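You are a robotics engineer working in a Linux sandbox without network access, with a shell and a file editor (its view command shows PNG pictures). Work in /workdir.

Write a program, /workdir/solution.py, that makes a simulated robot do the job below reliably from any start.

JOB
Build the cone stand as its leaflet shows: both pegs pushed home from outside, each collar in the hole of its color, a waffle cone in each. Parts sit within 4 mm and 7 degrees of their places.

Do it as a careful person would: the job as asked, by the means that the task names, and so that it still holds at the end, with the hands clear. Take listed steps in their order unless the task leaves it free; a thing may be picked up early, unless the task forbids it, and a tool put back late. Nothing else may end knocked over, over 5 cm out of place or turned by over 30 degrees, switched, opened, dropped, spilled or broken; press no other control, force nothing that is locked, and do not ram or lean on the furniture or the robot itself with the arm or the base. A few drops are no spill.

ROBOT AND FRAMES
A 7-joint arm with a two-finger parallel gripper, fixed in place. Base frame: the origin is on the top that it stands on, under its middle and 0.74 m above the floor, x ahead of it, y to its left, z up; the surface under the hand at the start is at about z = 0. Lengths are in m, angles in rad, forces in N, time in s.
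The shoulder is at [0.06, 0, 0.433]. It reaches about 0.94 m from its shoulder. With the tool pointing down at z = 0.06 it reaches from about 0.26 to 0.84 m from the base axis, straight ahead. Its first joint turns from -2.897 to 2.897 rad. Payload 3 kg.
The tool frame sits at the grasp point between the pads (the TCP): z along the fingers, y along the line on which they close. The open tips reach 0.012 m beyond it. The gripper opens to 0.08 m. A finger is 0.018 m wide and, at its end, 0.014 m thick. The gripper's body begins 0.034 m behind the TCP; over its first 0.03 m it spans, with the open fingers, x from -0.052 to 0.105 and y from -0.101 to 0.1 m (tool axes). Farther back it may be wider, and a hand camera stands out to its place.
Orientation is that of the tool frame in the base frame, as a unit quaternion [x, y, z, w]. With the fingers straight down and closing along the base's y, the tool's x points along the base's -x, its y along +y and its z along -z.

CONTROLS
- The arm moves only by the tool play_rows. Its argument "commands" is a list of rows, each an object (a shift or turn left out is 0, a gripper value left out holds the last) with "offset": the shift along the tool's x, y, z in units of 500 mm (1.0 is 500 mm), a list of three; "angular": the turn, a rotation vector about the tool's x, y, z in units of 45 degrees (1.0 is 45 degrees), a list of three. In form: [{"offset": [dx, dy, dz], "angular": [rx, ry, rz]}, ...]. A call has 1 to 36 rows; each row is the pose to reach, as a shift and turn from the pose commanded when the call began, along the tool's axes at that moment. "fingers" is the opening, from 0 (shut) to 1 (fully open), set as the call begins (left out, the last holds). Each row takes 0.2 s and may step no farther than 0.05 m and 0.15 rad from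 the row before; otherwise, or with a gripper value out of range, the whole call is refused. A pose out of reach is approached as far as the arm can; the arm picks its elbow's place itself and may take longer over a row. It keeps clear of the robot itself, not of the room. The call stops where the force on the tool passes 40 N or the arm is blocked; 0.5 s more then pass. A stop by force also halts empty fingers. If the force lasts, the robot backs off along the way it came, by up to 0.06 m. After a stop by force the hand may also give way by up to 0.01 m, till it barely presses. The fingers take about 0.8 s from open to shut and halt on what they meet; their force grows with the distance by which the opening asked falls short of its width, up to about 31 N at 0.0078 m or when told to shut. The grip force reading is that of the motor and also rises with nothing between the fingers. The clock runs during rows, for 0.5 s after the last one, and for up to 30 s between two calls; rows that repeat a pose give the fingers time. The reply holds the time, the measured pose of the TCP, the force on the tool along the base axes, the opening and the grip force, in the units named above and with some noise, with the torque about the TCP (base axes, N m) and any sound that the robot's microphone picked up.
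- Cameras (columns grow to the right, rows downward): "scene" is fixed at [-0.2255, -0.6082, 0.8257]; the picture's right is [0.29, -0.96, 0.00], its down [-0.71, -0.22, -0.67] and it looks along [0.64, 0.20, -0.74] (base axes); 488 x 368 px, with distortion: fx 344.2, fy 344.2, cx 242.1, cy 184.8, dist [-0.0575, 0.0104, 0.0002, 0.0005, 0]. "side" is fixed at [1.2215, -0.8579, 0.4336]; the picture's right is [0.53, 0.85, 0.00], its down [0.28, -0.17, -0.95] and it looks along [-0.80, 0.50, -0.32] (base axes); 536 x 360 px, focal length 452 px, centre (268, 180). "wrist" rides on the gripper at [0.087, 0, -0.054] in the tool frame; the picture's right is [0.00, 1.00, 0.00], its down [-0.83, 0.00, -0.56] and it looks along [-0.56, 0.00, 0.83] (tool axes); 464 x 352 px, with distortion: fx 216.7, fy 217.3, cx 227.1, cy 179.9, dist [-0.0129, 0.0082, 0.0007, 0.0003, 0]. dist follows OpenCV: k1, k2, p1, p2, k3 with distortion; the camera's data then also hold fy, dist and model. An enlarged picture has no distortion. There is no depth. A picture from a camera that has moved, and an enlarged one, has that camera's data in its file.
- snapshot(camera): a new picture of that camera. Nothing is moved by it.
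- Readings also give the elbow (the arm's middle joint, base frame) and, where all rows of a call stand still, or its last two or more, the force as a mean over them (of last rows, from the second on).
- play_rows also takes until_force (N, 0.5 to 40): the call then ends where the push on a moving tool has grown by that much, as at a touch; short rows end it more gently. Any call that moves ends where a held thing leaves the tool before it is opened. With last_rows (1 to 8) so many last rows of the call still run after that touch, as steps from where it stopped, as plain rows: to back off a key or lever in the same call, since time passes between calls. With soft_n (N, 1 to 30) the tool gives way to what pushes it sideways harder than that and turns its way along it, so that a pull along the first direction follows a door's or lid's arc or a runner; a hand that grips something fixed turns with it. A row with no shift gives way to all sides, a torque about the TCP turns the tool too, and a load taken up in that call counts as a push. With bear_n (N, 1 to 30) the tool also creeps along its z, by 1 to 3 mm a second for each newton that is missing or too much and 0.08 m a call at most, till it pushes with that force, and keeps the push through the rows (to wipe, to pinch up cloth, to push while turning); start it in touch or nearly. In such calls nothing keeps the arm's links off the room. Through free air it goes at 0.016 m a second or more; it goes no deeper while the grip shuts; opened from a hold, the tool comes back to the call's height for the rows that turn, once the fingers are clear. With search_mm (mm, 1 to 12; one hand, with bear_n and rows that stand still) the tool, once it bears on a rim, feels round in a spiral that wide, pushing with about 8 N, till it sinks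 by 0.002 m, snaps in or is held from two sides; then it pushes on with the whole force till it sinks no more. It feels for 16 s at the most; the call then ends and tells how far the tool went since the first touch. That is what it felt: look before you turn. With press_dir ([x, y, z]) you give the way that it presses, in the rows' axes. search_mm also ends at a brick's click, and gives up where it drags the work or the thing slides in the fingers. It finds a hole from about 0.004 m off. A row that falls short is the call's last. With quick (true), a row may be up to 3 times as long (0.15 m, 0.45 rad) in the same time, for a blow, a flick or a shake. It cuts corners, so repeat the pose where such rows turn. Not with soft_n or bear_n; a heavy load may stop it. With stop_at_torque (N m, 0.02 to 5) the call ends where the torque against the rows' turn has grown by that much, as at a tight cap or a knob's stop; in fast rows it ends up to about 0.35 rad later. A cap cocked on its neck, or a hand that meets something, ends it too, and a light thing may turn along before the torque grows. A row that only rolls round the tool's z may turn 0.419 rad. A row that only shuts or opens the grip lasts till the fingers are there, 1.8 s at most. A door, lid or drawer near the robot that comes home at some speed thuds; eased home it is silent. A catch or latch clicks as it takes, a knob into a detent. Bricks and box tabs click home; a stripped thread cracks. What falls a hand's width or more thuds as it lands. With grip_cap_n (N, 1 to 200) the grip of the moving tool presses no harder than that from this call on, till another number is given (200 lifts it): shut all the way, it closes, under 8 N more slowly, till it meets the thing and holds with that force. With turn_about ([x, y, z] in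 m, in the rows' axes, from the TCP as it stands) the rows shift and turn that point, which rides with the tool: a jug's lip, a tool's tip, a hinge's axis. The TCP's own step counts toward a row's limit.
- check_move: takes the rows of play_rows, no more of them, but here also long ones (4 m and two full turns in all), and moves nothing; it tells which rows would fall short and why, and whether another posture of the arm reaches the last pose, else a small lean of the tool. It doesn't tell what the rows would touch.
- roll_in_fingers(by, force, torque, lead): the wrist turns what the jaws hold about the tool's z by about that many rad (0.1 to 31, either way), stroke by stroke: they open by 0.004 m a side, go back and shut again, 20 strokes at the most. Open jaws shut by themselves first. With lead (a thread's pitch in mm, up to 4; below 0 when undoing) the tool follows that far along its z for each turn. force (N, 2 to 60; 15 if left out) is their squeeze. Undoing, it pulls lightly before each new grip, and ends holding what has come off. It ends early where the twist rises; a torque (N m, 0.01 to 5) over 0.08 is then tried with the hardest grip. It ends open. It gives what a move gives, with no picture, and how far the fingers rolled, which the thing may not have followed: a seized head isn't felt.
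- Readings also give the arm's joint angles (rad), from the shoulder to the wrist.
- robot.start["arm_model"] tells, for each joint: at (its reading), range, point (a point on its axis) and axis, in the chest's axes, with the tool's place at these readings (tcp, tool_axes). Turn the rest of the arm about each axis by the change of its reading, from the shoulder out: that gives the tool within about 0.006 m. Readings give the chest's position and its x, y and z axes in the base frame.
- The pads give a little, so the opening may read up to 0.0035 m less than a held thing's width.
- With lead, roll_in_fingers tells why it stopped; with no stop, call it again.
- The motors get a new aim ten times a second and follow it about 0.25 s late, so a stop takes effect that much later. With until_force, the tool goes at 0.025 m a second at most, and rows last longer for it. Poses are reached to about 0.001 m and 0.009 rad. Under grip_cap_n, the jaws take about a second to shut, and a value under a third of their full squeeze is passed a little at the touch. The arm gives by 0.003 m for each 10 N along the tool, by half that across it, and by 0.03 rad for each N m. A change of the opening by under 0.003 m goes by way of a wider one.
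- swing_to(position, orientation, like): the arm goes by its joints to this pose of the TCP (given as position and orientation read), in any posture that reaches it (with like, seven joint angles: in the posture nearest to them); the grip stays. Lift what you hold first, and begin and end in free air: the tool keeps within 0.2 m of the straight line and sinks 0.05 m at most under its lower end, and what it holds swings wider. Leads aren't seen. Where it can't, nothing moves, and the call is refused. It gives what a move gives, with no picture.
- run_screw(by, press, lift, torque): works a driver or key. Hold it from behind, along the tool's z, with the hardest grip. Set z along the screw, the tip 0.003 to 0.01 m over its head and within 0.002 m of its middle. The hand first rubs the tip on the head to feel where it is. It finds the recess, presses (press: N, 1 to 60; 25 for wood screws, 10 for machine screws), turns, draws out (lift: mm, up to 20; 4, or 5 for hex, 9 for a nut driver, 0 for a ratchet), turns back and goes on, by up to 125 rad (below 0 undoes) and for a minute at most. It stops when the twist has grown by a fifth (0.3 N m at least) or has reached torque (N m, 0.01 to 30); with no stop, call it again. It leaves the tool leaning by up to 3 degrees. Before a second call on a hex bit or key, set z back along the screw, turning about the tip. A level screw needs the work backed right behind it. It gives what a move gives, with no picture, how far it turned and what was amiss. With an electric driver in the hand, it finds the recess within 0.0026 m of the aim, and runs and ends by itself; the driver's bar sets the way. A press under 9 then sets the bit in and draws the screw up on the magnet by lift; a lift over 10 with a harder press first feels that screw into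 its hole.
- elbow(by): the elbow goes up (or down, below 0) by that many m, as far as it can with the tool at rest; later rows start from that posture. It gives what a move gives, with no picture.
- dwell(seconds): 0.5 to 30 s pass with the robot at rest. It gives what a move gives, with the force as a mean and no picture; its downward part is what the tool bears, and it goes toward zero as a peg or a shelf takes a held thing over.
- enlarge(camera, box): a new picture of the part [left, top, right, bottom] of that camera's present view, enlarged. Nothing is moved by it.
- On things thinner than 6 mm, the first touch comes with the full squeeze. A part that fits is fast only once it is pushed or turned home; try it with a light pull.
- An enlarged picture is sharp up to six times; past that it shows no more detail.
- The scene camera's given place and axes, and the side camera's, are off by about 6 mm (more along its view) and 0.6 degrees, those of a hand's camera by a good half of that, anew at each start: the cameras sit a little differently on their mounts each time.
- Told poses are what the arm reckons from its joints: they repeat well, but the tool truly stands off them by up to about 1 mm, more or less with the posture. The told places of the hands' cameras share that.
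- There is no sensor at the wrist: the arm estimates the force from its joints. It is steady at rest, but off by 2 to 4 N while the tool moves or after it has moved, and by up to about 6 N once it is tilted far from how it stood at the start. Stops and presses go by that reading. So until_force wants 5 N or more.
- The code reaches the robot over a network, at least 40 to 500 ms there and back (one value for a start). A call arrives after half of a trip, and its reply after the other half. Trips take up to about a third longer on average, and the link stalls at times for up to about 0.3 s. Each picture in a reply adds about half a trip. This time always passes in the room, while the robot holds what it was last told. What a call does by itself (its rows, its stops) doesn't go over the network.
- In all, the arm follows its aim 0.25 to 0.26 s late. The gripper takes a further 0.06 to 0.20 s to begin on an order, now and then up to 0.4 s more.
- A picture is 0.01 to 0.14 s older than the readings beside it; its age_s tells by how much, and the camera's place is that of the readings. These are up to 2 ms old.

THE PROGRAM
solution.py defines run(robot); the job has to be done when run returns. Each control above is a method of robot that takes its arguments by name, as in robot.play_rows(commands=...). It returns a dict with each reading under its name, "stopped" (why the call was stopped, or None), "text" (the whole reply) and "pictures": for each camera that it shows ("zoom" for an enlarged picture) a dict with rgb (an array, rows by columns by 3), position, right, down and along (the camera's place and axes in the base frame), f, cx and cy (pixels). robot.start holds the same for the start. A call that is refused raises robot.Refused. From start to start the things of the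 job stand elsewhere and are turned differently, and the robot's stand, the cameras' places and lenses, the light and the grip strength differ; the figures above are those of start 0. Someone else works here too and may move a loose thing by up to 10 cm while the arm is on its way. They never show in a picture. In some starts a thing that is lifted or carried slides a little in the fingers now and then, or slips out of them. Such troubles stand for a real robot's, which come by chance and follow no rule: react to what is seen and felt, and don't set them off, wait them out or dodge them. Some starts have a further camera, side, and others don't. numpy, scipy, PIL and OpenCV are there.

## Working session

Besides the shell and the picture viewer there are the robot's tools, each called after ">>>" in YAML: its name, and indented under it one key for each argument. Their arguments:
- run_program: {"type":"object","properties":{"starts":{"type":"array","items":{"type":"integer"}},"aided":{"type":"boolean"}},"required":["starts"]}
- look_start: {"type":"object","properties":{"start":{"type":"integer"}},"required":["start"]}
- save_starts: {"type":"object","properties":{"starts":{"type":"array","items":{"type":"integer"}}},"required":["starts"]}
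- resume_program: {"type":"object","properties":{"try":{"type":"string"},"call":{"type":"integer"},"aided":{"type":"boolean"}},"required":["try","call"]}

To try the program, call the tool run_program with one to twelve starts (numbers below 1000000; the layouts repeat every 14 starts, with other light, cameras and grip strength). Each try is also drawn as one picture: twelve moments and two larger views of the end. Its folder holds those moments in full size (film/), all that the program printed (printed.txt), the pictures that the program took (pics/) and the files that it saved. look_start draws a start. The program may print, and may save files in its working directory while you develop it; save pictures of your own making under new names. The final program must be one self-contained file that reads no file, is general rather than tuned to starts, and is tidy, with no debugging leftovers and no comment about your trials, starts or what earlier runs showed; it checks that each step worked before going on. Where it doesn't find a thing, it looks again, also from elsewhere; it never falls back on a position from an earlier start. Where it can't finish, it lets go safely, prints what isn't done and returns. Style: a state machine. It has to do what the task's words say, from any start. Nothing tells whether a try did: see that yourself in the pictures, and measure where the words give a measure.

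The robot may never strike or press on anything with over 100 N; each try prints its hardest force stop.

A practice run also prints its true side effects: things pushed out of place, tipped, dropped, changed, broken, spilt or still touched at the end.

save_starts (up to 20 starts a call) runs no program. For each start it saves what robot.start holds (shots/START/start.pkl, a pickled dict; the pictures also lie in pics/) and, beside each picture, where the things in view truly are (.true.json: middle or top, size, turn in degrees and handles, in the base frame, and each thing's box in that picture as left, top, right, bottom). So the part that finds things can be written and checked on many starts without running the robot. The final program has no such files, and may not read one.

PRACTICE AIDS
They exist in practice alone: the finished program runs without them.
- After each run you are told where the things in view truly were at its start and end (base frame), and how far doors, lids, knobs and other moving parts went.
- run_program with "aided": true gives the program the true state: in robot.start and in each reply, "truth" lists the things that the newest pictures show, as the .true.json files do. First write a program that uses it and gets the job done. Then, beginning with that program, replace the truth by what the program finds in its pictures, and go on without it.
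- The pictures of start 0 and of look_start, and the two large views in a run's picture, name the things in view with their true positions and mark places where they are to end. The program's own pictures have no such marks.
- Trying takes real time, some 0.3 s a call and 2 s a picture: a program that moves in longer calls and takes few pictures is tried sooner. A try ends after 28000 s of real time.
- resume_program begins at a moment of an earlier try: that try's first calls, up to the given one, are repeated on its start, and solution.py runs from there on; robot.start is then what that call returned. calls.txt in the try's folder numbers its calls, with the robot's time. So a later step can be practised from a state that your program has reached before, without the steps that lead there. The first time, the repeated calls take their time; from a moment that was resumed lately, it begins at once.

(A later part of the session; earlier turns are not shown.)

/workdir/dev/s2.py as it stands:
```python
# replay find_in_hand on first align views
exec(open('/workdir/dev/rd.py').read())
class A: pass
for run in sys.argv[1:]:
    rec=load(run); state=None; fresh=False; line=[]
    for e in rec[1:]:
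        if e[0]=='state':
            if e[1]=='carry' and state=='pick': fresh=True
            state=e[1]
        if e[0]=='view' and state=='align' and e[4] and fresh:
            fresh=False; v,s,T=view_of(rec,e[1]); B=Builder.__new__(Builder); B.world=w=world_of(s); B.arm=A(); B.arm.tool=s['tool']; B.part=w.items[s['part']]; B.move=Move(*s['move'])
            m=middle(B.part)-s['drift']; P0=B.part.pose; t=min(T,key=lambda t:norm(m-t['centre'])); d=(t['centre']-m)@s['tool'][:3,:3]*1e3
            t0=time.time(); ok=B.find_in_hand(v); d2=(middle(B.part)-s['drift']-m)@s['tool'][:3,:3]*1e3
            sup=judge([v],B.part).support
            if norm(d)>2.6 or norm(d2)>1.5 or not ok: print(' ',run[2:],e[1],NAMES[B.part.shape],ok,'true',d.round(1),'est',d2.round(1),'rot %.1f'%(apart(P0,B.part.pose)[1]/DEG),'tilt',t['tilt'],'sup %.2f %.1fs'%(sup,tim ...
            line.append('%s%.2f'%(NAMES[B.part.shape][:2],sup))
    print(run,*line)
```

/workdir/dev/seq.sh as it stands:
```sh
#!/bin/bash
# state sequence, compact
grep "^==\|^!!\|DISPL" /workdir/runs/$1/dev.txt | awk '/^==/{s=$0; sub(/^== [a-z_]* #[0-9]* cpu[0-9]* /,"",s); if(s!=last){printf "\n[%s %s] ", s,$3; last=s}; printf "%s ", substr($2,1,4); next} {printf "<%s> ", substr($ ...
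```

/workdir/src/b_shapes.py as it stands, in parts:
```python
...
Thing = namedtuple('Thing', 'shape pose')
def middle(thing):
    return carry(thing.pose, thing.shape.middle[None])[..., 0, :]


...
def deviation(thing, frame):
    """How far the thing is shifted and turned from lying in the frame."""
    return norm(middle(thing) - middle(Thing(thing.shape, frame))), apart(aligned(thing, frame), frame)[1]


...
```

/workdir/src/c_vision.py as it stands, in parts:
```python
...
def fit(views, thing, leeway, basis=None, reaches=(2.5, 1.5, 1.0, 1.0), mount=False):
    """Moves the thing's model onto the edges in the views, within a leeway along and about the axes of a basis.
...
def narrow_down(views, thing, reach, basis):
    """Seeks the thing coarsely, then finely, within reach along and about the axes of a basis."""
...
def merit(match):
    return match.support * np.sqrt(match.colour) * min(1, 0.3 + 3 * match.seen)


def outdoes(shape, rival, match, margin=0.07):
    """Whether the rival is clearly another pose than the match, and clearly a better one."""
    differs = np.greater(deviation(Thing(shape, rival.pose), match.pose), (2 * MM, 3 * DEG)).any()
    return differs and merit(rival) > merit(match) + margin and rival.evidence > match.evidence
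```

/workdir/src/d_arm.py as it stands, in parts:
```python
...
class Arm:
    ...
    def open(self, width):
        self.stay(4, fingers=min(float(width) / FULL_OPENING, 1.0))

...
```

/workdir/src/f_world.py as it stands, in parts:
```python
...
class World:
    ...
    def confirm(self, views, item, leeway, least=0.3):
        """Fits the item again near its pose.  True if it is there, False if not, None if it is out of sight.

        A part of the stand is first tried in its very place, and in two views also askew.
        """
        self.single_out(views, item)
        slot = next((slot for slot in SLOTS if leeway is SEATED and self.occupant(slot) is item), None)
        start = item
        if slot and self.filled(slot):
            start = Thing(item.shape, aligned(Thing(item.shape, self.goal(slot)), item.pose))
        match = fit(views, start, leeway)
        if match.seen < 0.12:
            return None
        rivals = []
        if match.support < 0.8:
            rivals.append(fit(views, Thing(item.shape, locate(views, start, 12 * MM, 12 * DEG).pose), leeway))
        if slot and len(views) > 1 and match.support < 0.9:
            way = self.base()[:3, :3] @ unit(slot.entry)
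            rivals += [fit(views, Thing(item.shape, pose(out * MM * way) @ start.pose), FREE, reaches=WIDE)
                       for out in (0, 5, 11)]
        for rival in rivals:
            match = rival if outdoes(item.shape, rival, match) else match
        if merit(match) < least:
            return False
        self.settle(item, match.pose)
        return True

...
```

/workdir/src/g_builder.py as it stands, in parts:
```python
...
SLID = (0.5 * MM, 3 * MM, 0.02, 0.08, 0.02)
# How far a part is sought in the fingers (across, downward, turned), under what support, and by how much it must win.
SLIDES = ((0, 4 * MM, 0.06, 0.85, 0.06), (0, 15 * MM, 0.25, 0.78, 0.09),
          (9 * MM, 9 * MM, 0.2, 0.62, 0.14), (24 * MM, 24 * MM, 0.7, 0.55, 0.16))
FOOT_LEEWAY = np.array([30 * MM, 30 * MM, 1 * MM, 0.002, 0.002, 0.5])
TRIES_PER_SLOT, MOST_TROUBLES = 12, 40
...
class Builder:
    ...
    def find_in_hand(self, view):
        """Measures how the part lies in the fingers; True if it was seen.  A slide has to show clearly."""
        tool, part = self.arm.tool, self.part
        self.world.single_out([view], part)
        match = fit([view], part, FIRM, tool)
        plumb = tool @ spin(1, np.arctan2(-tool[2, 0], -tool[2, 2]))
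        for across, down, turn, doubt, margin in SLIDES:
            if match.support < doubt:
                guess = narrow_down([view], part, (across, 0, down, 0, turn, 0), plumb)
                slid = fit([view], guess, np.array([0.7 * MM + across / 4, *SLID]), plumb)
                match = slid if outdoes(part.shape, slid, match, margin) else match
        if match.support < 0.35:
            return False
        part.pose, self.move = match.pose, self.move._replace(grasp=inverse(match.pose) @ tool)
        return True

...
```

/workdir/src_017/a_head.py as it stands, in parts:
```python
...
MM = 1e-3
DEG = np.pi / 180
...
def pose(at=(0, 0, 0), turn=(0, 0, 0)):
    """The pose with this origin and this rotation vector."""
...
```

View /workdir/tmp/a.png

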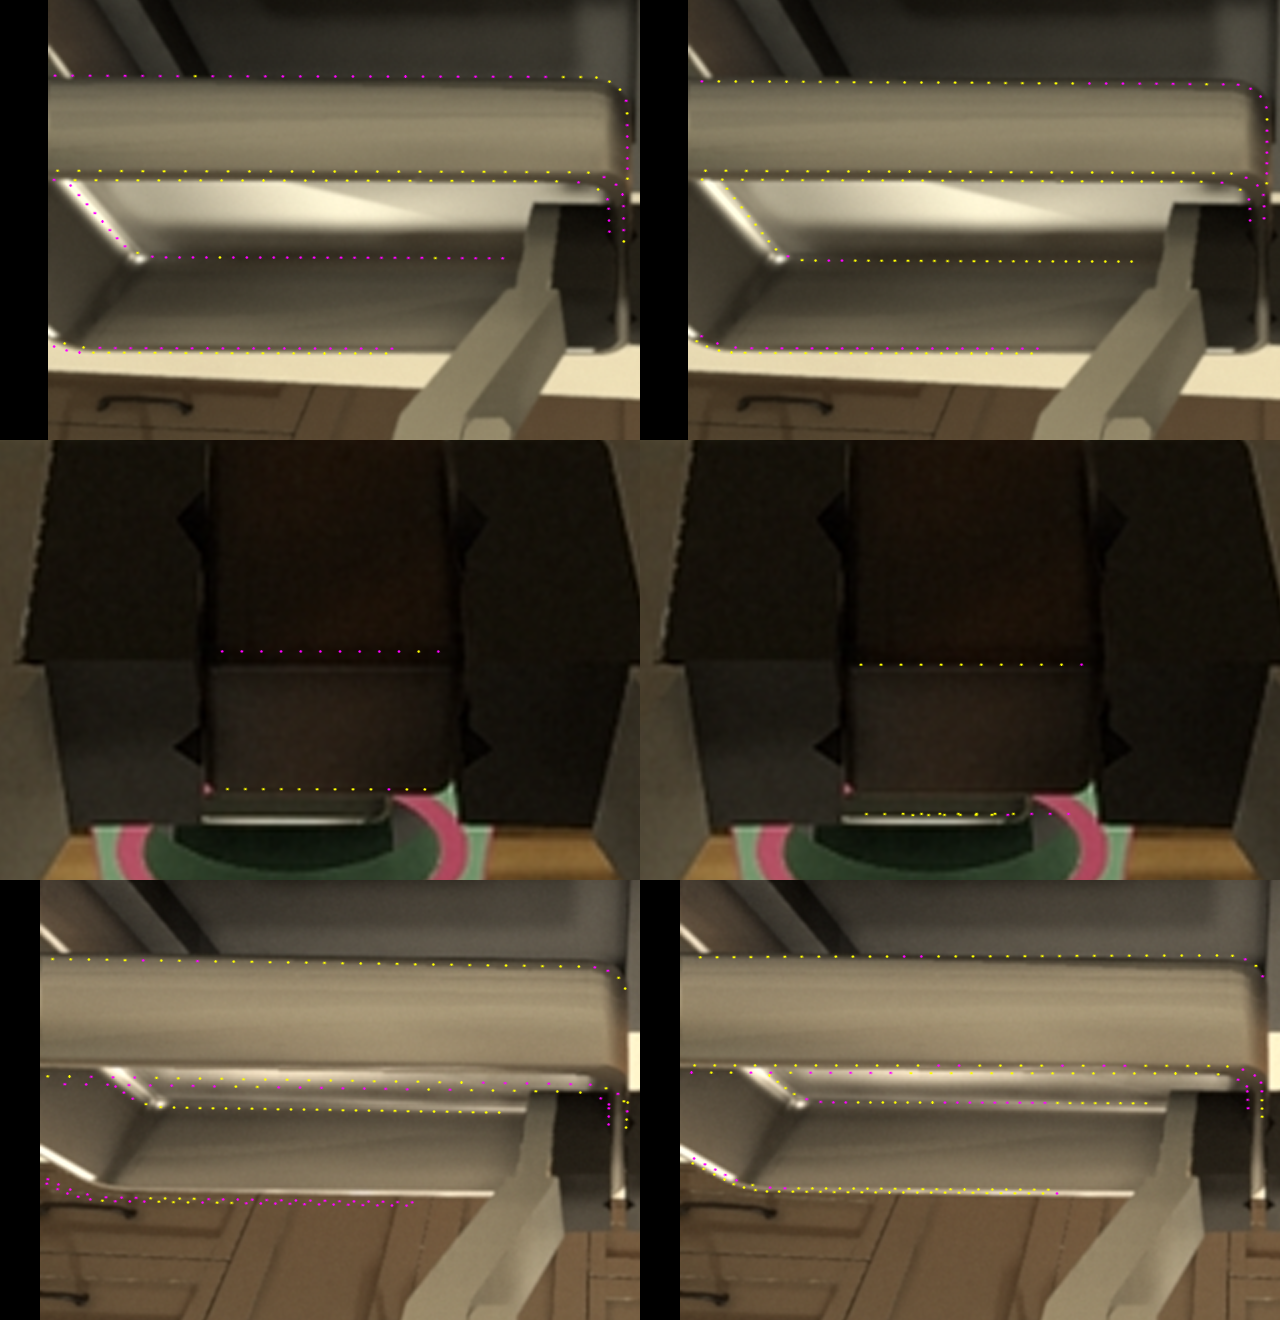

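```bash
cd /workdir && python3 - <<'E'
p='src/g_builder.py'; s=open(p).read()
a=s.index("        for across, down, turn, doubt, margin in SLIDES:"); b=s.index("        if match.support < 0.35:")
s=s[:a]+'''        best = match.support
        for sunk, reach, doubt, margin in SLIDES:
            if best < doubt:
                guess = Thing(part.shape, pose(sunk * plumb[:3, 2]) @ part.pose)
                guess = narrow_down([view], guess, (reach[0], 0, reach[1], 0, reach[2], 0), plumb)
                slid = fit([view], guess, np.array([0.3 * MM + reach[0] / 4, *SLID]), plumb)
                match = slid if outdoes(slid, match, margin) else match
                best = max(best, slid.support)
'''+s[b:]
a=s.index("# How far a part is sought"); b=s.index("FOOT_LEEWAY")
s=s[:a]+'''# A part is sought so much lower in the fingers, within a reach (across, down, turned), while its support is
# under a doubt; the find has to win by a margin.
SLIDES = ((2 * MM, (0, 2 * MM, 0.06), 0.85, 0.08), (8 * MM, (0, 8 * MM, 0.25), 0.78, 0.08),
          (0, (9 * MM, 9 * MM, 0.2), 0.56, 0.17), (0, (24 * MM, 24 * MM, 0.7), 0.5, 0.17))
'''+s[b:]
open(p,'w').write(s)
p='src/c_vision.py'; s=open(p).read()
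a=s.index("def outdoes(")
s=s[:a]+'''def outdoes(rival, match, margin=0.07):
    return merit(rival) > merit(match) + margin and rival.evidence > match.evidence


def overturns(shape, rival, match):
    """Whether the rival is clearly another pose than the match, and clearly a better one."""
    return np.greater(deviation(Thing(shape, rival.pose), match.pose), (2 * MM, 3 * DEG)).any() and outdoes(rival, match)

'''
open(p,'w').write(s)
p='src/f_world.py'; s=open(p).read()
s=s.replace("outdoes(","overturns(")
open(p,'w').write(s)
E
python3 dev/s2.py 017_start2 017_start4 017_start5 017_start6 > tmp/o1.txt & python3 dev/s2.py 016_start0 016_start1 016_start3 016_start7 > tmp/o2.txt; wait; cat tmp/o1.txt tmp/o2.txt | grep -v "tilt 90"
```

```text
  7_start2 32 dish True true [ 0.7 -0.   6.6] est [ 0.2 -0.2  6. ] rot 2.0 tilt 1 sup 0.80 0.3s
  7_start2 102 cone True true [ 1.5 -1.5 -0.5] est [ 2.2  0.2 -1.4] rot 3.1 tilt 84 sup 0.83 0.3s
  7_start2 118 cone True true [-1.3 -1.7  1.5] est [-0.6 -1.5  0.2] rot 1.3 tilt 178 sup 0.89 0.1s
017_start2 di0.77 di0.80 up0.90 up0.88 ra0.92 pe0.75 pe0.75 pu0.81 pi0.67 bl0.71 bl0.81 co0.83 co0.91 co0.91 co0.89 co0.90 co0.90 co0.89 co0.92
  7_start4 21 dish True true [1.2 0.1 6. ] est [-0.6  0.4  4.9] rot 1.8 tilt 1 sup 0.73 0.2s
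  7_start4 37 dish True true [-0.5 -0.3  4.7] est [-0.   0.3  2.6] rot 0.9 tilt 1 sup 0.66 0.2s
017_start4 di0.73 di0.66 up0.79 up0.80 ra0.92 pe0.73
  7_start5 91 cone True true [ 2.9 -0.5 -2.2] est [ 2.  -0.  -2.5] rot 0.2 tilt 86 sup 0.92 0.2s
017_start5 di0.88 di0.81 up0.78 up0.86 ra0.93 pe0.75 pe0.69 pu0.75 pi0.73 bl0.73 bl0.79 co0.92 co0.91 co0.89 co0.92 co0.89 co0.94 co0.88 co0.93
017_start6 di0.88 di0.75 up0.85 up0.82 ra0.93 pe0.75 pe0.67 pu0.77 pi0.74 bl0.72 bl0.78 co0.90 co0.87 co0.91 co0.90 co0.92 co0.90 co0.85 co0.90
  6_start0 51 peg True true [0.5 0.1 0.6] est [-0.4  0.  -2.1] rot 2.5 tilt 0 sup 0.67 0.3s
  6_start0 87 cone True true [ 2.1  0.5 -1.1] est [ 1.5  0.1 -0.6] rot 0.6 tilt 86 sup 0.92 0.2s
016_start0 di0.85 di0.85 up0.86 up0.85 ra0.93 pe0.67 pe0.66 pu0.77 pi0.72 bl0.70 bl0.78 co0.92
  6_start1 27 dish True true [ 1.2 -0.4  4.1] est [-0.4 -0.3  3.2] rot 1.5 tilt 1 sup 0.81 0.2s
016_start1 di0.90 di0.81 up0.81 up0.88 ra0.92 pe0.75 pe0.74 pe0.81 pe0.72 pe0.78 pe0.73 pe0.76 pe0.74 pe0.80 pe0.73 pe0.80 pe0.79 pe0.81
  6_start3 129 cone True true [-0.3 -0.3 -0.3] est [-0.8  0.4  1.4] rot 0.7 tilt 86 sup 0.80 0.3s
016_start3 di0.77 di0.65 up0.80 up0.80 ra0.91 pe0.71 pe0.53 pu0.69 pi0.67 bl0.73 bl0.73 co0.86 co0.89 co0.88 co0.92 co0.82 co0.90 co0.80 co0.92
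  6_start7 39 upright True true [-0.3 -0.3 -1.9] est [ 0.8  0.1 -1.7] rot 0.3 tilt 0 sup 0.77 0.2s
  6_start7 87 cone True true [ 1.3 -0.4 -2.4] est [ 1.6  0.3 -0.3] rot 0.4 tilt 86 sup 0.86 0.1s
016_start7 di0.71 di0.77 up0.75 up0.77 ra0.92 pe0.74 pe0.61 pu0.75 pi0.74 bl0.67 bl0.76 co0.86 co0.91 co0.86 co0.86 co0.86 co0.92 co0.75 co0.93
```

```bash
cd /workdir && python3 - <<'E'
p='src/g_builder.py'; s=open(p).read()
s=s.replace("""                match = slid if outdoes(slid, match, margin) else match
""","""                rose = sunk and (middle(Thing(part.shape, slid.pose)) - middle(part))[2] > 1 * MM
                match = slid if outdoes(slid, match, margin) and not rose else match
""")
open(p,'w').write(s)
E
cat dev/p1.py | head -40; timeout 500 python3 dev/p1.py 'range(2)' | cut -c1-200 | tail -20; dev/mk.sh
```

```text
# plans for all slots on true layouts
exec(open('/workdir/dev/lib.py').read())
class FR:
    Refused=KeyError
for s in eval(sys.argv[1]):
    R=FR(); R.start=pickle.load(open(f'/workdir/shots/{s}/start.pkl','rb')); B=Builder(R); W=B.world; T=truth_things(s)
    for t in T:
        it=next(i for i in W.items if i.shape is t.shape and i.pose is None); it.pose=t.pose
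    if len(W.missing())>2: print(s,'incomplete',[NAMES[i.shape] for i in W.missing()]); continue
    rack=[t for t in T if t.shape is RACK][0]; W.trays[0].pose=raised(rack.pose@spin(2,-np.pi/2)@pose((-0.080,0.0055,0)),-0.018)
    C=[t.pose[:3,3] for t in T if t.shape in COLLARS.values()]; K=[t.pose[:3,3] for t in T if t.shape is CONE]
    d=C[-1]-C[0]; W.trays[1].pose=pose(((np.mean(C,0)+np.mean(K,0))/2+(0.001,0.004,0))*(1,1,0),(0,0,np.arctan2(d[1],d[0])-np.pi/2))
    W.chart(); print('--- start',s)
    while B.choose()==B.plan:
        t0=time.time(); r=B.plan()
        if r!=B.inspect: print('FAIL',B.slot.name); break
        a,b=B.part.pose@B.move.grasp,B.move.goal@B.move.grasp; q,c=B.arm.chain.solve(np.array([a,b]))
        print('%-26s w%2.0f'%(B.slot.name,B.move.width*1e3),*['[%4.0f %4.0f %5.1f] tilt %3.0f cam %4.0f c%.1f |'%(*t[:3,3]*1e3,np.degrees(np.arccos(-t[2,2]*0.999999))*np.sign(t[2,0]),np.degrees(np.arctan2(t[1,0],t[0,0])),cc) for t,cc in zip((a,b),c)],'%.1fs'%(time.time()-t0))
        B.part.pose=B.move.rest
--- start 1
left dish                  w 3 [  99 -322  33.0] tilt   0 cam   93 c0.6 | [ 296 -283  39.0] tilt   0 cam  -95 c0.1 | 0.2s
right dish                 w 3 [  -6 -413  33.0] tilt  -0 cam   93 c0.0 | [ 528 -303  39.0] tilt  -0 cam  -95 c0.0 | 0.3s
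left upright               w 8 [  54 -235 128.8] tilt  25 cam   93 c1.8 | [ 272 -282 123.8] tilt  25 cam   85 c0.1 | 0.4s
right upright              w 8 [  -1 -238 130.8] tilt  20 cam   93 c2.2 | [ 551 -307 125.8] tilt  20 cam   85 c0.1 | 0.4s
rack                       w19 [ 170 -338  26.0] tilt   0 cam -177 c0.0 | [ 412 -293 114.0] tilt   0 cam   85 c0.1 | 0.1s
left peg                   w16 [  94 -482  25.0] tilt  -0 cam    3 c0.2 | [ 257 -279 129.2] tilt  -0 cam  175 c1.2 | 0.1s
right peg                  w16 [   2 -488  25.0] tilt   0 cam    3 c0.1 | [ 567 -307 129.2] tilt   0 cam  175 c0.0 | 0.1s
purple collar              w53 [ 654 -299  35.0] tilt  -0 cam -135 c0.0 | [ 319 -285 131.5] tilt  -0 cam  175 c0.2 | 0.6s
pink collar                w53 [ 654 -467  31.5] tilt  -0 cam  180 c0.0 | [ 381 -290 128.0] tilt  -0 cam -170 c0.0 | 0.8s
black collar               w53 [ 652 -217  34.6] tilt  15 cam   45 c0.3 | [ 446 -297 131.1] tilt  15 cam  160 c0.0 | 0.5s
blue collar                w53 [ 654 -383  31.5] tilt  -0 cam -165 c0.0 | [ 505 -301 128.0] tilt  -0 cam -170 c0.0 | 0.6s
cone in the purple collar  w25 [ 747 -299  89.4] tilt -45 cam -180 c1.1 | [  91 -385  44.8] tilt  41 cam -180 c0.4 | 3.1s
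cone in the purple collar  w49 [  20 -385  39.1] tilt  44 cam    0 c0.4 | [ 321 -289 156.0] tilt -35 cam  -65 c0.2 | 0.3s
cone in the pink collar    w25 [ 748 -215  88.0] tilt -45 cam -105 c0.3 | [  89 -385  43.3] tilt  41 cam -180 c0.4 | 3.4s
cone in the pink collar    w49 [  20 -385  39.1] tilt  44 cam   -0 c0.4 | [ 384 -294 156.0] tilt -35 cam  -50 c0.2 | 0.3s
cone in the black collar   w25 [ 746 -382  91.1] tilt -40 cam  150 c0.0 | [  92 -385  46.1] tilt  46 cam -180 c0.4 | 3.5s
cone in the black collar   w49 [  20 -385  39.1] tilt  44 cam   -0 c0.4 | [ 446 -299 156.0] tilt -35 cam  -50 c0.2 | 0.3s
cone in the blue collar    w25 [ 748 -467  88.0] tilt -45 cam -165 c0.4 | [ 700 -369  43.3] tilt  41 cam -120 c0.2 | 3.6s
cone in the blue collar    w49 [ 667 -428  40.5] tilt -29 cam -120 c0.2 | [ 509 -306 154.5] tilt  50 cam  130 c0.0 | 0.2s
1943 solution.py
```

>>> run_program:
  starts: [2,4,6,1]
  aided: true

```text
start 2: the program ran to its end; ended at 1576 s after 572 calls; force stops 0; side effects: none; picture: runs/018_start2/film.png
truly, at the start (base frame, m): slate foot middle [0.404, -0.312, 0.012], turned 4.0 degrees; drip dish middle [0.053, -0.318, 0.021], turned 0.0 degrees; upright middle [0.013, -0.228, 0.076], turned 0.0 degrees; locking peg middle [0.014, -0.478, 0.019], turned 0.0 degrees; drip dish middle [0.052, -0.403, 0.021], turned 0.0 degrees; upright middle [0.068, -0.228, 0.076], turned 0.0 degrees; locking peg middle [0.08, -0.478, 0.019], turned 180.0 degrees; cone rack middle [0.178, -0.339, 0.022], turned 90.0 degrees; cone collar middle [0.654, -0.467, 0.019], turned 0.0 degrees; waffle cone middle [0.748, -0.467, 0.07], turned 0.0 degrees; cone collar middle [0.654, -0.383, 0.019], turned 0.0 degrees; waffle cone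 middle [0.748, -0.383, 0.07], turned 0.0 degrees; cone collar middle [0.654, -0.299, 0.019], turned 0.0 degrees; waffle cone middle [0.748, -0.299, 0.07], turned 0.0 degrees; cone collar middle [0.654, -0.215, 0.019], turned 0.0 degrees; waffle cone middle [0.748, -0.215, 0.07], turned 0.0 degrees
truly, at the end (base frame, m): slate foot middle [0.407, -0.312, 0.012], turned 5.0 degrees; drip dish middle [0.346, -0.317, 0.027], turned 5.0 degrees; upright middle [0.547, -0.301, 0.071], turned 5.0 degrees; locking peg middle [0.55, -0.301, 0.123], turned -175.0 degrees; drip dish middle [0.469, -0.307, 0.027], turned -176.0 degrees; upright middle [0.268, -0.324, 0.071], turned 5.0 degrees; locking peg middle [0.266, -0.324, 0.123], turned 5.0 degrees; cone rack middle [0.407, -0.314, 0.11], turned 5.0 degrees; cone collar middle [0.376, -0.315, 0.115], turned -2.0 degrees; waffle cone middle [0.5, -0.306, 0.103], turned 161.0 degrees; cone collar middle [0.5, -0.306, 0.115], turned -4.0 degrees; waffle cone middle [0.376, -0.315, 0.103], turned 132.0 degrees; cone collar middle [0.315, -0.321, 0.115], turned -166.0 degrees; waffle cone middle [0.315, -0.321, 0.103], turned 116.0 degrees; cone collar middle [0.437, -0.311, 0.115], turned 11.0 degrees; waffle cone middle [0.437, -0.311, 0.103], turned -142.0 degrees
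pick: the arm was stopped (stopped in row 6: the held thing left the tool; the commanded pose is now the measured one)
carry: the arm was stopped (stopped in row 8: the held thing left the tool; the commanded pose is now the measured one)
insert: the cone in the pink collar did not go in
align: the part is not in the hand as it should be
align: the part is not in the hand as it should be
carry: the arm was stopped (stopped in row 15: the held thing left the tool; the commanded pose is now the measured one)
The cone stand is built.
cpu 290 calls 572 pics 181

start 4: the program ran to its end; ended at 1446 s after 504 calls; force stops 0; side effects: none; picture: runs/018_start4/film.png
truly, at the start (base frame, m): slate foot middle [0.408, -0.298, 0.012], turned 11.0 degrees; drip dish middle [0.047, -0.303, 0.021], turned 0.0 degrees; upright middle [0.007, -0.213, 0.076], turned 0.0 degrees; locking peg middle [0.008, -0.463, 0.019], turned 0.0 degrees; drip dish middle [0.046, -0.388, 0.021], turned 0.0 degrees; upright middle [0.062, -0.213, 0.076], turned 0.0 degrees; locking peg middle [0.074, -0.463, 0.019], turned 180.0 degrees; cone rack middle [0.171, -0.324, 0.022], turned 90.0 degrees; cone collar middle [0.654, -0.467, 0.019], turned 0.0 degrees; waffle cone middle [0.748, -0.467, 0.07], turned 0.0 degrees; cone collar middle [0.654, -0.383, 0.019], turned 0.0 degrees; waffle cone middle [0.748, -0.383, 0.07], turned 0.0 degrees; cone collar middle [0.654, -0.299, 0.019], turned 0.0 degrees; waffle cone middle [0.748, -0.299, 0.07], turned 0.0 degrees; cone collar middle [0.654, -0.215, 0.019], turned 0.0 degrees; waffle cone middle [0.748, -0.215, 0.07], turned 0.0 degrees
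truly, at the end (base frame, m): slate foot middle [0.409, -0.298, 0.012], turned 11.0 degrees; drip dish middle [0.347, -0.309, 0.027], turned -169.0 degrees; upright middle [0.546, -0.272, 0.071], turned 11.0 degrees; locking peg middle [0.548, -0.272, 0.123], turned -169.0 degrees; drip dish middle [0.469, -0.287, 0.027], turned -169.0 degrees; upright middle [0.271, -0.326, 0.071], turned 11.0 degrees; locking peg middle [0.269, -0.326, 0.123], turned 11.0 degrees; cone rack middle [0.409, -0.299, 0.11], turned 11.0 degrees; cone collar middle [0.379, -0.306, 0.115], turned -12.0 degrees; waffle cone middle [0.5, -0.282, 0.103], turned 110.0 degrees; cone collar middle [0.5, -0.282, 0.115], turned -29.0 degrees; waffle cone middle [0.379, -0.306, 0.103], turned 49.0 degrees; cone collar middle [0.318, -0.318, 0.115], turned -28.0 degrees; waffle cone middle [0.318, -0.318, 0.103], turned 139.0 degrees; cone collar middle [0.44, -0.293, 0.115], turned 10.0 degrees; waffle cone middle [0.44, -0.293, 0.103], turned -132.0 degrees
The cone stand is built.
cpu 257 calls 504 pics 165

start 6: the program ran to its end; ended at 1156 s after 463 calls; force stops 0; side effects: none; picture: runs/018_start6/film.png
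truly, at the start (base frame, m): slate foot middle [0.448, -0.295, 0.012], turned -1.0 degrees; drip dish middle [0.097, -0.322, 0.021], turned 0.0 degrees; upright middle [0.057, -0.232, 0.076], turned 0.0 degrees; locking peg middle [0.059, -0.482, 0.019], turned 0.0 degrees; drip dish middle [0.097, -0.407, 0.021], turned 0.0 degrees; upright middle [0.112, -0.232, 0.076], turned 0.0 degrees; locking peg middle [0.125, -0.482, 0.019], turned 180.0 degrees; cone rack middle [0.222, -0.343, 0.022], turned 90.0 degrees; cone collar middle [0.704, -0.467, 0.019], turned 0.0 degrees; waffle cone middle [0.798, -0.467, 0.07], turned 0.0 degrees; cone collar middle [0.704, -0.383, 0.019], turned 0.0 degrees; waffle cone middle [0.798, -0.383, 0.07], turned 0.0 degrees; cone collar middle [0.704, -0.299, 0.019], turned 0.0 degrees; waffle cone middle [0.798, -0.299, 0.07], turned 0.0 degrees; cone collar middle [0.704, -0.215, 0.019], turned 0.0 degrees; waffle cone middle [0.798, -0.215, 0.07], turned 0.0 degrees
truly, at the end (base frame, m): slate foot middle [0.448, -0.295, 0.012], turned -1.0 degrees; drip dish middle [0.386, -0.294, 0.027], turned 179.0 degrees; upright middle [0.588, -0.296, 0.071], turned -1.0 degrees; locking peg middle [0.59, -0.296, 0.123], turned 179.0 degrees; drip dish middle [0.51, -0.296, 0.027], turned 179.0 degrees; upright middle [0.308, -0.293, 0.071], turned -1.0 degrees; locking peg middle [0.306, -0.293, 0.123], turned -1.0 degrees; cone rack middle [0.449, -0.295, 0.11], turned 0.0 degrees; cone collar middle [0.418, -0.295, 0.115], turned -6.0 degrees; waffle cone middle [0.543, -0.296, 0.103], turned 97.0 degrees; cone collar middle [0.542, -0.297, 0.115], turned 5.0 degrees; waffle cone middle [0.481, -0.296, 0.103], turned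 97.0 degrees; cone collar middle [0.355, -0.295, 0.115], turned -156.0 degrees; waffle cone middle [0.355, -0.295, 0.103], turned 126.0 degrees; cone collar middle [0.481, -0.296, 0.115], turned 112.0 degrees; waffle cone middle [0.418, -0.295, 0.103], turned -175.0 degrees
The cone stand is built.
cpu 216 calls 463 pics 146

start 1: the program ran to its end; ended at 1400 s after 532 calls; force stops 0; side effects: none; picture: runs/018_start1/film.png
truly, at the start (base frame, m): slate foot middle [0.412, -0.293, 0.012], turned -5.0 degrees; drip dish middle [0.044, -0.325, 0.021], turned 3.0 degrees; upright middle [-0.001, -0.237, 0.076], turned 3.0 degrees; locking peg middle [0.015, -0.487, 0.019], turned 3.0 degrees; drip dish middle [0.049, -0.41, 0.021], turned 3.0 degrees; upright middle [0.054, -0.234, 0.076], turned 3.0 degrees; locking peg middle [0.081, -0.483, 0.019], turned -177.0 degrees; cone rack middle [0.17, -0.338, 0.022], turned 93.0 degrees; cone collar middle [0.654, -0.467, 0.019], turned 0.0 degrees; waffle cone middle [0.748, -0.467, 0.07], turned 0.0 degrees; cone collar middle [0.654, -0.383, 0.019], turned 0.0 degrees; waffle cone middle [0.748, -0.383, 0.07], turned 0.0 degrees; cone collar middle [0.654, -0.299, 0.019], turned 0.0 degrees; waffle cone middle [0.748, -0.299, 0.07], turned 0.0 degrees; cone collar middle [0.654, -0.215, 0.019], turned 0.0 degrees; waffle cone middle [0.748, -0.215, 0.07], turned 0.0 degrees
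truly, at the end (base frame, m): slate foot middle [0.412, -0.293, 0.012], turned -5.0 degrees; drip dish middle [0.351, -0.288, 0.027], turned 176.0 degrees; upright middle [0.551, -0.305, 0.071], turned -5.0 degrees; locking peg middle [0.553, -0.305, 0.123], turned 175.0 degrees; drip dish middle [0.473, -0.299, 0.027], turned 176.0 degrees; upright middle [0.273, -0.282, 0.071], turned -5.0 degrees; locking peg middle [0.269, -0.282, 0.123], turned -5.0 degrees; cone rack middle [0.412, -0.294, 0.11], turned -5.0 degrees; cone collar middle [0.381, -0.292, 0.115], turned -10.0 degrees; waffle cone middle [0.504, -0.301, 0.103], turned -42.0 degrees; cone collar middle [0.504, -0.301, 0.115], turned 0.0 degrees; waffle cone middle [0.443, -0.297, 0.103], turned -42.0 degrees; cone collar middle [0.319, -0.287, 0.115], turned 140.0 degrees; waffle cone middle [0.319, -0.287, 0.103], turned 32.0 degrees; cone collar middle [0.443, -0.297, 0.115], turned 13.0 degrees; waffle cone middle [0.381, -0.292, 0.103], turned -147.0 degrees
carry: the arm was stopped (stopped in row 7: the held thing left the tool; the commanded pose is now the measured one)
pick: the arm was stopped (stopped in row 6: the held thing left the tool; the commanded pose is now the measured one)
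carry: the arm was stopped (stopped in row 8: the held thing left the tool; the commanded pose is now the measured one)
The cone stand is built.
cpu 302 calls 532 pics 165
```

```bash
cd /workdir && cp -r src src_018; for s in 2 1 4 6; do echo "#### $s"; dev/seq.sh 018_start$s | grep -v "^\[[^]]*\] plan insp pick carr alig inse rele \(push \)\?chec choo $" | grep -v "^\[cone[^]]*\] plan $" | grep -v "\] insp pick carr alig inse rele chec choo \(plan \)\?$" | cut -c1-400; done
```

```text
#### 2
sear sear cali sear sear sear cali sear sear sear choo 
[cone in the pink collar #355] insp pick <!! TROUBLE the arm was stopped (stopped in row 6: the held t> reco carr <!! TROUBLE the arm was stopped (stopped in row 8: the held t> reco sear sear choo plan insp pick carr alig inse <!! TROUBLE the cone in the pink collar did not go in> reco carr alig <!! TROUBLE the part is not in the hand as it should be> reco carr alig <!! TROUBLE the part is not in 
[cone in the pink collar (interim) #401] carr alig inse rele chec choo plan 
[cone in the blue collar (interim) #474] insp pick sear sear choo plan insp pick carr <!! TROUBLE the arm was stopped (stopped in row 15: the held > reco sear sear choo plan insp pick sear choo plan insp pick carr alig inse rele chec choo plan 
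[ #546] revi choo 
[left peg #555] plan push chec choo 
[ #563] revi fini 
#### 1
sear sear cali sear sear sear cali sear sear sear choo 
[left upright #87] plan insp pick carr <!! TROUBLE the arm was stopped (stopped in row 7: the held t> reco sear sear choo plan insp pick carr alig inse rele chec choo 
[cone in the purple collar (interim) #310] insp pick carr alig inse rele chec sear sear choo plan 
[cone in the black collar (interim) #401] insp pick carr alig inse rele chec sear sear choo plan insp pick carr alig inse rele chec choo plan 
[cone in the blue collar (interim) #465] insp pick <!! TROUBLE the arm was stopped (stopped in row 6: the held t> reco carr <!! TROUBLE the arm was stopped (stopped in row 8: the held t> reco sear sear choo plan insp pick carr alig inse rele chec choo plan 
[ #523] revi fini 
#### 4
sear sear cali sear sear sear cali sear sear sear choo 
[left dish #42] plan insp pick carr alig redi carr alig inse rele chec choo plan insp pick carr alig redi set_ 
[left dish (interim) #79] carr alig inse rele chec choo plan 
[cone in the purple collar (interim) #330] insp sear choo plan insp pick carr alig inse rele chec choo plan 
[ #495] revi fini 
#### 6
sear sear cali sear sear sear cali sear sear sear choo 
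[ #454] revi fini 
```

View /workdir/runs/018_start2/film.png

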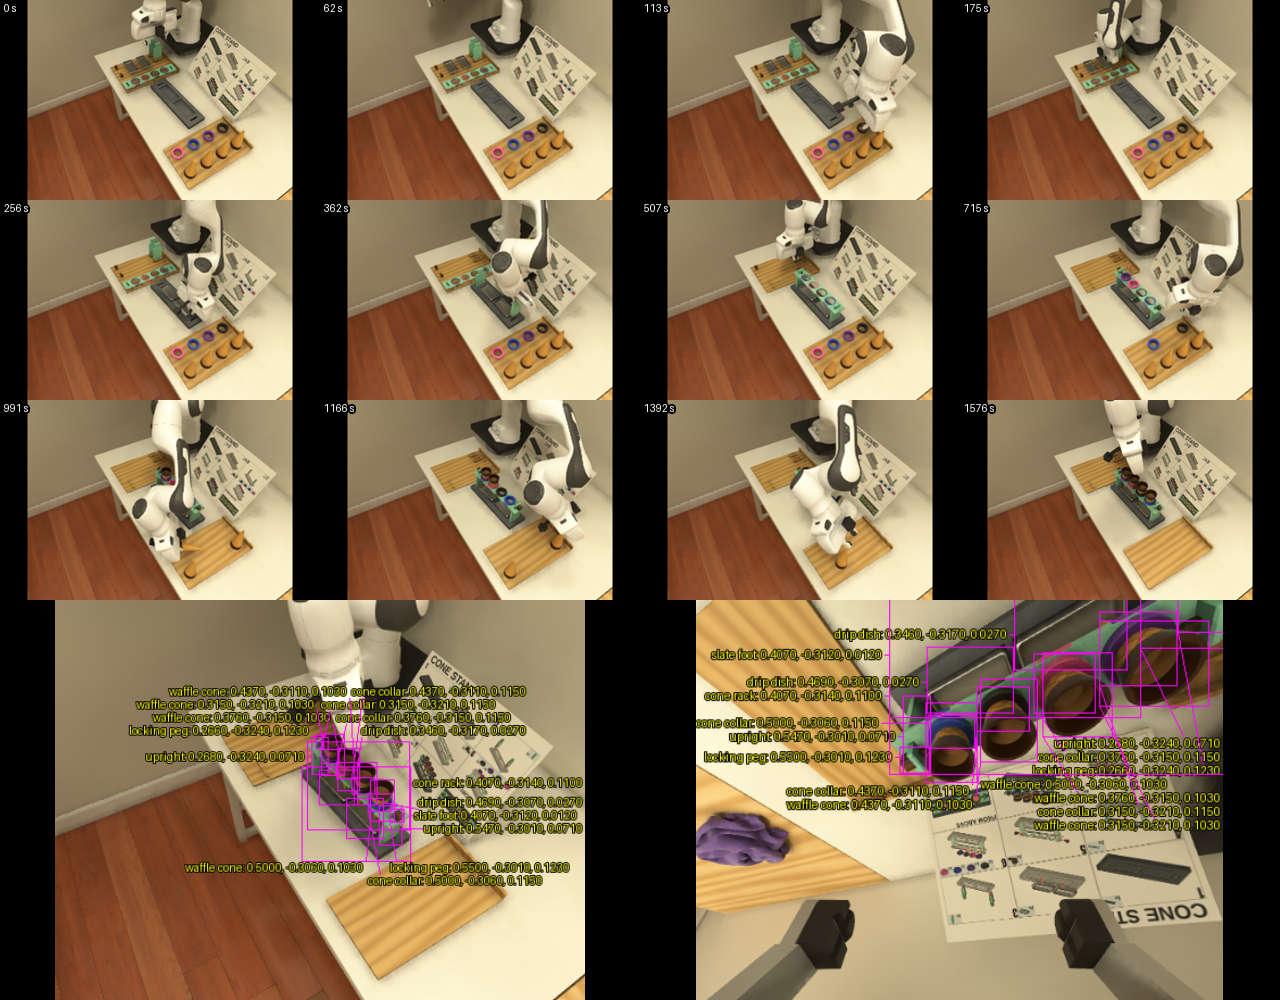

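```bash
cd /workdir && awk '/^== inspect #355/{f=1} /^== choose #40[5-9]/{f=0} f' runs/018_start2/dev.txt | grep -v "^     \(ctray\|ftray\|foot\)" | cut -c1-175 | head -130
```

```text
== inspect #355 cpu157 cone in the pink collar
   #356 t968 19 finge=0.79 [ 634.9 -445.5  188.2] F [ 1.3 -0.4  1.7] w63.1 q357 0.6 0.0 1.1 -1.9  
   #357 t970 elbow by=0.30 [ 635.  -445.2  187.9] F [ 0.7 -1.   0.1] w63.1 q357 0.3 0.4 1.1 -2.0  out of reach, approached as far as the arm can: row 1
   pic 112 #358 f216
     cone True sup 0.76 col 0.79 seen 0.94 d [ 1.  -0.4  0.2] 0.3 ERR [ 1.5 -0.2  0.4] yaw -14.2 tilt 79.2/101
     cone True sup 0.89 col 0.80 seen 0.81 d [1.7 0.2 0.1] 0.0 ERR [ 1.2 -1.1  0.8] yaw 10.4 tilt 179.9/0
== pick #358 cpu159 cone in the pink collar
   #359 t977 20 until=10 [ 636.5 -446.4   99.9] F [-1.1 -0.6  0.1] w63.1 q357 0.3 0.3 1.0 -2.0  
   pic 113 #360 f216
     cone True sup 0.83 col 0.27 seen 0.54 d [-1.1 -0.9  0.6] 0.1 ERR [ 0.4 -1.1  1. ] yaw -14.2 tilt 79.1/101
     cone True sup 0.91 col 0.83 seen 0.71 d [-0.5 -0.3  0.4] 0.0 ERR [ 0.7 -1.4  1.2] yaw 10.4 tilt 179.9/0
   pic 114 #361 f350
     cone True sup 0.88 col 0.22 seen 0.54 d [-0.3 -0.2  0.3] 0.2 ERR [ 0.1 -1.3  1.3] yaw -13.9 tilt 79.1/101
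   #362 t980 2  [ 634.3 -448.3   99.7] F [-0.5 -0.6 -0.5] w63.1 q357 0.3 0.3 1.0 -2.1  
   #363 t984 14 until=10 [ 635.4 -447.4   40.8] F [ 0.2 -0.2  1.8] w63.1 q357 0.3 0.3 1.0 -2.1  
   #364 t987 6 finge=0.00 grip_=6 [ 635.3 -447.7   40.9] F [-0.8  0.   1.8] w49.6 q357 0.3 0.3 1.0 -2.1  
   #365 t990 6  [ 635.4 -447.9   63.7] F [0.  0.8 3.2] w36.0 q357 0.3 0.3 1.0 -2.1 STOP stopped in row 6: the held thing left the tool; the commanded pose is now the measured 
!! TROUBLE the arm was stopped (stopped in row 6: the held thing left the tool; the commanded pose is now the measured one)
== recover #365 cpu160 cone in the pink collar
   #366 t991 4  [ 635.4 -448.    63.7] F [-0.2  0.6  2.9] w35.5 q357 0.3 0.3 1.0 -2.1  
== carry #366 cpu160 cone in the pink collar
   #367 t994 27  [ 635.1 -447.3   69.8] F [ 0.3 -0.6  1. ] w17.5 q357 0.2 0.4 1.0 -1.5 STOP stopped in row 8: the held thing left the tool; the commanded pose is now the measu
!! TROUBLE the arm was stopped (stopped in row 8: the held thing left the tool; the commanded pose is now the measured one)
== recover #367 cpu160 cone in the pink collar
   #368 t995 4  [ 634.6 -447.5   69.9] F [ 0.3 -0.7  1.7] w0.0 q357 0.2 0.4 1.0 -1.5  
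   #369 t998 9  [ 635.1 -447.7  220. ] F [-0.6 -0.4  0.3] w0.0 q357 0.2 0.4 1.2 -1.4  
== search #369 cpu160 cone in the pink collar
   #370 t1002 12 finge=1.00 [ 644.5 -419.6  292.2] F [ 0.  -1.1 -0.9] w80.0 q357 -0.1 0.0 1.2 -0.6  
     TRUTH waffle cone [ 661. -412.   24.] yaw 151.0 tilt 101
   pic 115 #371 f243
   #372 t1006 14 finge=1.00 [ 668.7 -448.   292.4] F [-0.8 -0.3  0.9] w80.0 q357 0.1 -0.2 1.1 -1.9  
   pic 116 #373 f250
     found cone [ 661.2 -412.3   24.9] sup 0.76 col 0.90 seen 1.09 ERR [ 1.6 -0.8  0.5] yaw 65.7 tilt 79.3/101
     missing []
== search #373 cpu170 cone in the pink collar
== choose #373 cpu170 cone in the pink collar
== plan #373 cpu170 cone in the pink collar
   plan cone  w49 [ 621.1 -442.2   40.5] tilt -34 cam -143 [ 381.  -319.   155.3] tilt 45 cam 155
== inspect #373 cpu171 cone in the pink collar
   #374 t1022 13 finge=0.79 [ 623.5 -442.9  187.4] F [-0.2  0.3 -0.2] w62.5 q357 0.4 0.5 0.7 -1.8  
   #375 t1024 swing_to  [ 623.  -443.3  187.3] F [-0.8  0.5 -0.2] w62.5 q357 0.0 0.8 0.9 -2.0  
   pic 117 #376 f216
     cone True sup 0.84 col 0.79 seen 0.94 d [-0.4 -0.2  0.2] 0.1 ERR [ 1.3 -1.1  0.6] yaw 65.7 tilt 79.2/101
     cone True sup 0.84 col 0.80 seen 0.81 d [ 0.2 -0.2 -0. ] 0.0 ERR [ 0.9 -1.6  1.1] yaw 10.4 tilt 179.9/0
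== pick #376 cpu173 cone in the pink collar
   #377 t1030 20 until=10 [ 622.7 -442.5  100.4] F [-0.5  0.5  1.8] w62.5 q357 0.0 0.8 0.8 -2.0  
   pic 118 #378 f216
     cone True sup 0.83 col 0.29 seen 0.54 d [-1.4 -0.2  0.5] 0.1 ERR [-0.1 -1.3  1.1] yaw 65.7 tilt 79.2/101
     cone True sup 0.88 col 0.82 seen 0.65 d [-0.5  0.2  0.1] 0.0 ERR [ 0.4 -1.4  1.2] yaw 10.4 tilt 179.9/0
   pic 119 #379 f472
     cone True sup 0.89 col 0.23 seen 0.54 d [-0.4  0.2  0.3] 0.3 ERR [-0.5 -1.1  1.4] yaw 66.0 tilt 79.1/101
   #380 t1037 14 until=10 [ 620.9 -443.2   41. ] F [-0.7 -0.2  2. ] w62.5 q357 0.1 0.8 0.8 -2.1  
   #381 t1040 6 finge=0.00 grip_=6 [ 621.  -443.3   41. ] F [-0.7  0.2  1.5] w49.5 q357 0.1 0.8 0.8 -2.1  
   #382 t1042 6  [ 621.1 -443.1   62.9] F [-0.1 -0.9  0.1] w49.5 q357 0.1 0.8 0.8 -2.1  
== carry #382 cpu175 cone in the pink collar
   #383 t1049 28  [ 380.9 -319.7  256.4] F [-0.3 -2.8 -0.2] w49.0 q357 -0.5 -0.0 1.5 -0.3  
   #384 t1051 swing_to  [ 380.4 -319.7  256.9] F [-0.4 -1.1  0.6] w49.0 q357 -0.0 -0.2 1.5 -0.2  
   #385 t1052 2  [ 382.5 -319.9  256.5] F [-0.5 -2.8  0.7] w49.0 q357 -0.0 -0.2 1.5 -0.2  
== align #385 cpu175 cone in the pink collar
     TRUTH waffle cone [ 374. -319.  205.] yaw 130.0 tilt 178
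   pic 120 #386 f234
     in hand True sup 0.72 col 0.37 seen 0.44 d [ 1.  -0.2  0.3] [-0.  -0.1 -0. ] ERR [2.6 1.8 0.1] yaw 24.3 tilt 0.2/178
     pink None sup 0.80 col 0.69 seen 0.53 d [0. 0. 0.] 0.0 ERR [-0.  -0.7  0.6] yaw -9.0 tilt 0.9/0
   #387 t1055 4 until=7 [ 382.6 -320.   244.3] F [ 0.3 -1.3  1. ] w48.1 q357 -0.0 -0.2 1.5 -0.2  
     TRUTH waffle cone [ 373. -320.  194.] yaw 129.0 tilt 176
   pic 121 #388 f233
     in hand True sup 0.86 col 0.40 seen 0.45 d [ 0.8 -0.2 -0.3] [ 0.3 -6.3  0.2] ERR [ 8.3  0.3 -0.6] yaw 25.6 tilt 6.3/176
     pink None sup 0.80 col 0.69 seen 0.53 d [0. 0. 0.] 0.0 ERR [-0.  -0.7  0.6] yaw -9.0 tilt 0.9/0
   #389 t1058 7  [ 383.5 -320.3  255. ] F [-0.3 -2.2 -0.3] w48.1 q357 -0.0 -0.2 1.6 -0.2  
   #390 t1060 4 until=7 [ 383.1 -320.1  243.6] F [ 0.1 -2.3  1. ] w48.1 q357 -0.0 -0.2 1.6 -0.2  
     TRUTH waffle cone [ 368. -318.  194.] yaw 129.0 tilt 172
   pic 122 #391 f217
     in hand True sup 0.82 col 0.31 seen 0.45 d [ 0.2 -0.   0. ] [-0. -0. -0.] ERR [ 8.5  1.  -0.5] yaw 25.6 tilt 0.3/172
     pink None sup 0.80 col 0.69 seen 0.53 d [0. 0. 0.] 0.0 ERR [-0.  -0.7  0.6] yaw -9.0 tilt 0.9/0
   #392 t1062 2 until=7 [ 383.1 -320.2  243.7] F [ 0.  -1.7  1.2] w48.1 q357 -0.0 -0.2 1.6 -0.2  
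== insert #392 cpu176 cone in the pink collar
   #393 t1064 20 until=6 [ 383.6 -319.8  230.3] F [-1.2 -1.3  0.7] w46.4 q357 -0.0 -0.2 1.6 -0.2 STOP stopped in row 5: the force on the tool changed by as much as was asked; 
   #394 t1066 7 until=15 [ 383.1 -320.3  258.1] F [-1.2 -1.9 -1.4] w46.2 q357 -0.0 -0.2 1.7 -0.2  
!! TROUBLE the cone in the pink collar did not go in
== recover #394 cpu176 cone in the pink collar
   #395 t1068 4  [ 383.1 -320.3  258. ] F [-1.1 -1.6 -1.5] w46.2 q357 -0.0 -0.2 1.7 -0.2  
== carry #395 cpu176 cone in the pink collar
   #396 t1069 3  [ 383.3 -320.4  255.5] F [-0.3 -2.1 -1. ] w46.2 q357 -0.0 -0.2 1.7 -0.2  
== align #396 cpu176 cone in the pink collar
     TRUTH waffle cone [ 364. -318.  213.] yaw 130.0 tilt 169
   pic 123 #397 f217
     in hand False  d [0. 0. 0.] [ 0. -0. -0.] ERR [12.7  1.1 -7.9] yaw 24.6 tilt 0.7/169
!! TROUBLE the part is not in the hand as it should be
== recover #397 cpu176 cone in the pink collar
   #398 t1072 4  [ 383.3 -320.4  255.5] F [-0.2 -2.3 -0.9] w46.2 q357 -0.0 -0.2 1.7 -0.2  
== carry #398 cpu176 cone in the pink collar
   #399 t1073 3  [ 383.8 -319.4  255.6] F [ 0.3 -1.5 -0.7] w46.2 q357 -0.0 -0.2 1.6 -0.2  
== align #399 cpu177 cone in the pink collar
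   pic 124 #400 f217
     in hand False  d [0. 0. 0.] [ 0. -0. -0.] ERR [12.5  0.2 -7.9] yaw 24.6 tilt 0.3/169
!! TROUBLE the part is not in the hand as it should be
== recover #400 cpu177 cone in the pink collar
   #401 t1075 4  [ 383.9 -319.4  255.6] F [ 0.4 -1.8 -1. ] w46.2 q357 -0.0 -0.2 1.6 -0.2  
== set_aside #401 cpu177 cone in the pink collar
== carry #401 cpu177 cone in the pink collar (interim)
   #402 t1082 29  [ 552.1 -491.9   51.8] F [-0.9 -0.6  0.5] w46.2 q357 0.4 0.0 1.2 -2.3  
== align #402 cpu177 cone in the pink collar (interim)
     TRUTH waffle cone [ 564. -455.   26.] yaw -156.0 tilt 110
   pic 125 #403 f217
     in hand True sup 0.75 col 0.23 seen 0.44 d [ 5.4  0.2 -3. ] [0.6 6.6 0.9] ERR [-4.1  1.9  4. ] yaw 55.2 tilt 72.6/110
   #404 t1086 9  [ 553.5 -486.    53.4] F [-0.1 -1.5  0.9] w46.2 q357 0.4 0.0 1.4 -2.4  
   #405 t1087 2 until=7 [ 553.4 -486.1   53.5] F [-0.2 -1.4  0.9] w46.2 q357 0.4 0.0 1.4 -2.4  
     TRUTH waffle cone [ 565. -446.   32.] yaw -165.0 tilt 104
   pic 126 #406 f216
     in hand True sup 0.77 col 0.28 seen 0.44 d [0.1 0.1 0. ] [ 0.1 -0.   0.1] ERR [-4.3  1.   4.2] yaw 65.2 tilt 79.4/104
== insert #406 cpu178 cone in the pink collar (interim)
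   #407 t1090 6 until=6 [ 553.6 -486.2   32.8] F [-0.6  0.5  1.8] w45.7 q357 0.4 0.0 1.4 -2.4 STOP stopped in row 6: the force on the tool changed by as much as was asked; the
== release #407 cpu178 cone in the pink collar (interim)
   #408 t1092 4 finge=0.79 [ 553.6 -486.2   32.8] F [-0.9  0.4  1.6] w62.8 q357 0.4 0.0 1.4 -2.4  
   #409 t1095 8  [ 553.6 -486.3   92.9] F [ 0.2  0.2 -0.4] w62.8 q357 0.4 0.1 1.4 -2.3  
== check #409 cpu178 cone in the pink collar (interim)
     TRUTH waffle cone [ 565. -446.   14.] yaw -170.0 tilt 101
   pic 127 #410 f306
     cone True sup 0.80 col 0.33 seen 0.52 d [ 4.1 -1.5  0.5] 4.4 ERR [ 0.  -0.3  0.6] yaw 65.6 tilt 79.2/101
== choose #410 cpu178 cone in the pink collar (interim)
== plan #410 cpu178 cone in the pink collar (interim)
   plan cone  w49 [ 551.3 -493.6   31. ] tilt -29 cam -104 [ 381.5 -319.2  154.8] tilt 50 cam 155
== inspect #410 cpu179 cone in the pink collar
   #411 t1099 9 finge=0.79 [ 552.4 -494.4  179.7] F [-0.3  0.4  0.6] w62.8 q357 0.4 0.1 1.3 -2.2  
   #412 t1100 swing_to  [ 552.9 -494.2  180.2] F [-0.6 -0.3 -0.1] w62.8 q357 0.0 0.4 1.3 -2.4  
   #413 t1102 2  [ 552.7 -494.3  178.8] F [-1.3 -0.4  0.3] w62.8 q357 0.0 0.4 1.3 -2.4  
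   pic 128 #414 f216
     cone True sup 0.91 col 0.73 seen 1.08 d [1.1 0.1 0.1] 0.3 ERR [ 1.1 -0.2  0.7] yaw 65.3 tilt 79.2/101
     cone True sup 0.91 col 0.78 seen 0.69 d [1.3 0.5 0.1] 0.0 ERR [ 1.6 -1.   1.3] yaw 10.4 tilt 179.9/0
== pick #414 cpu179 cone in the pink collar
```

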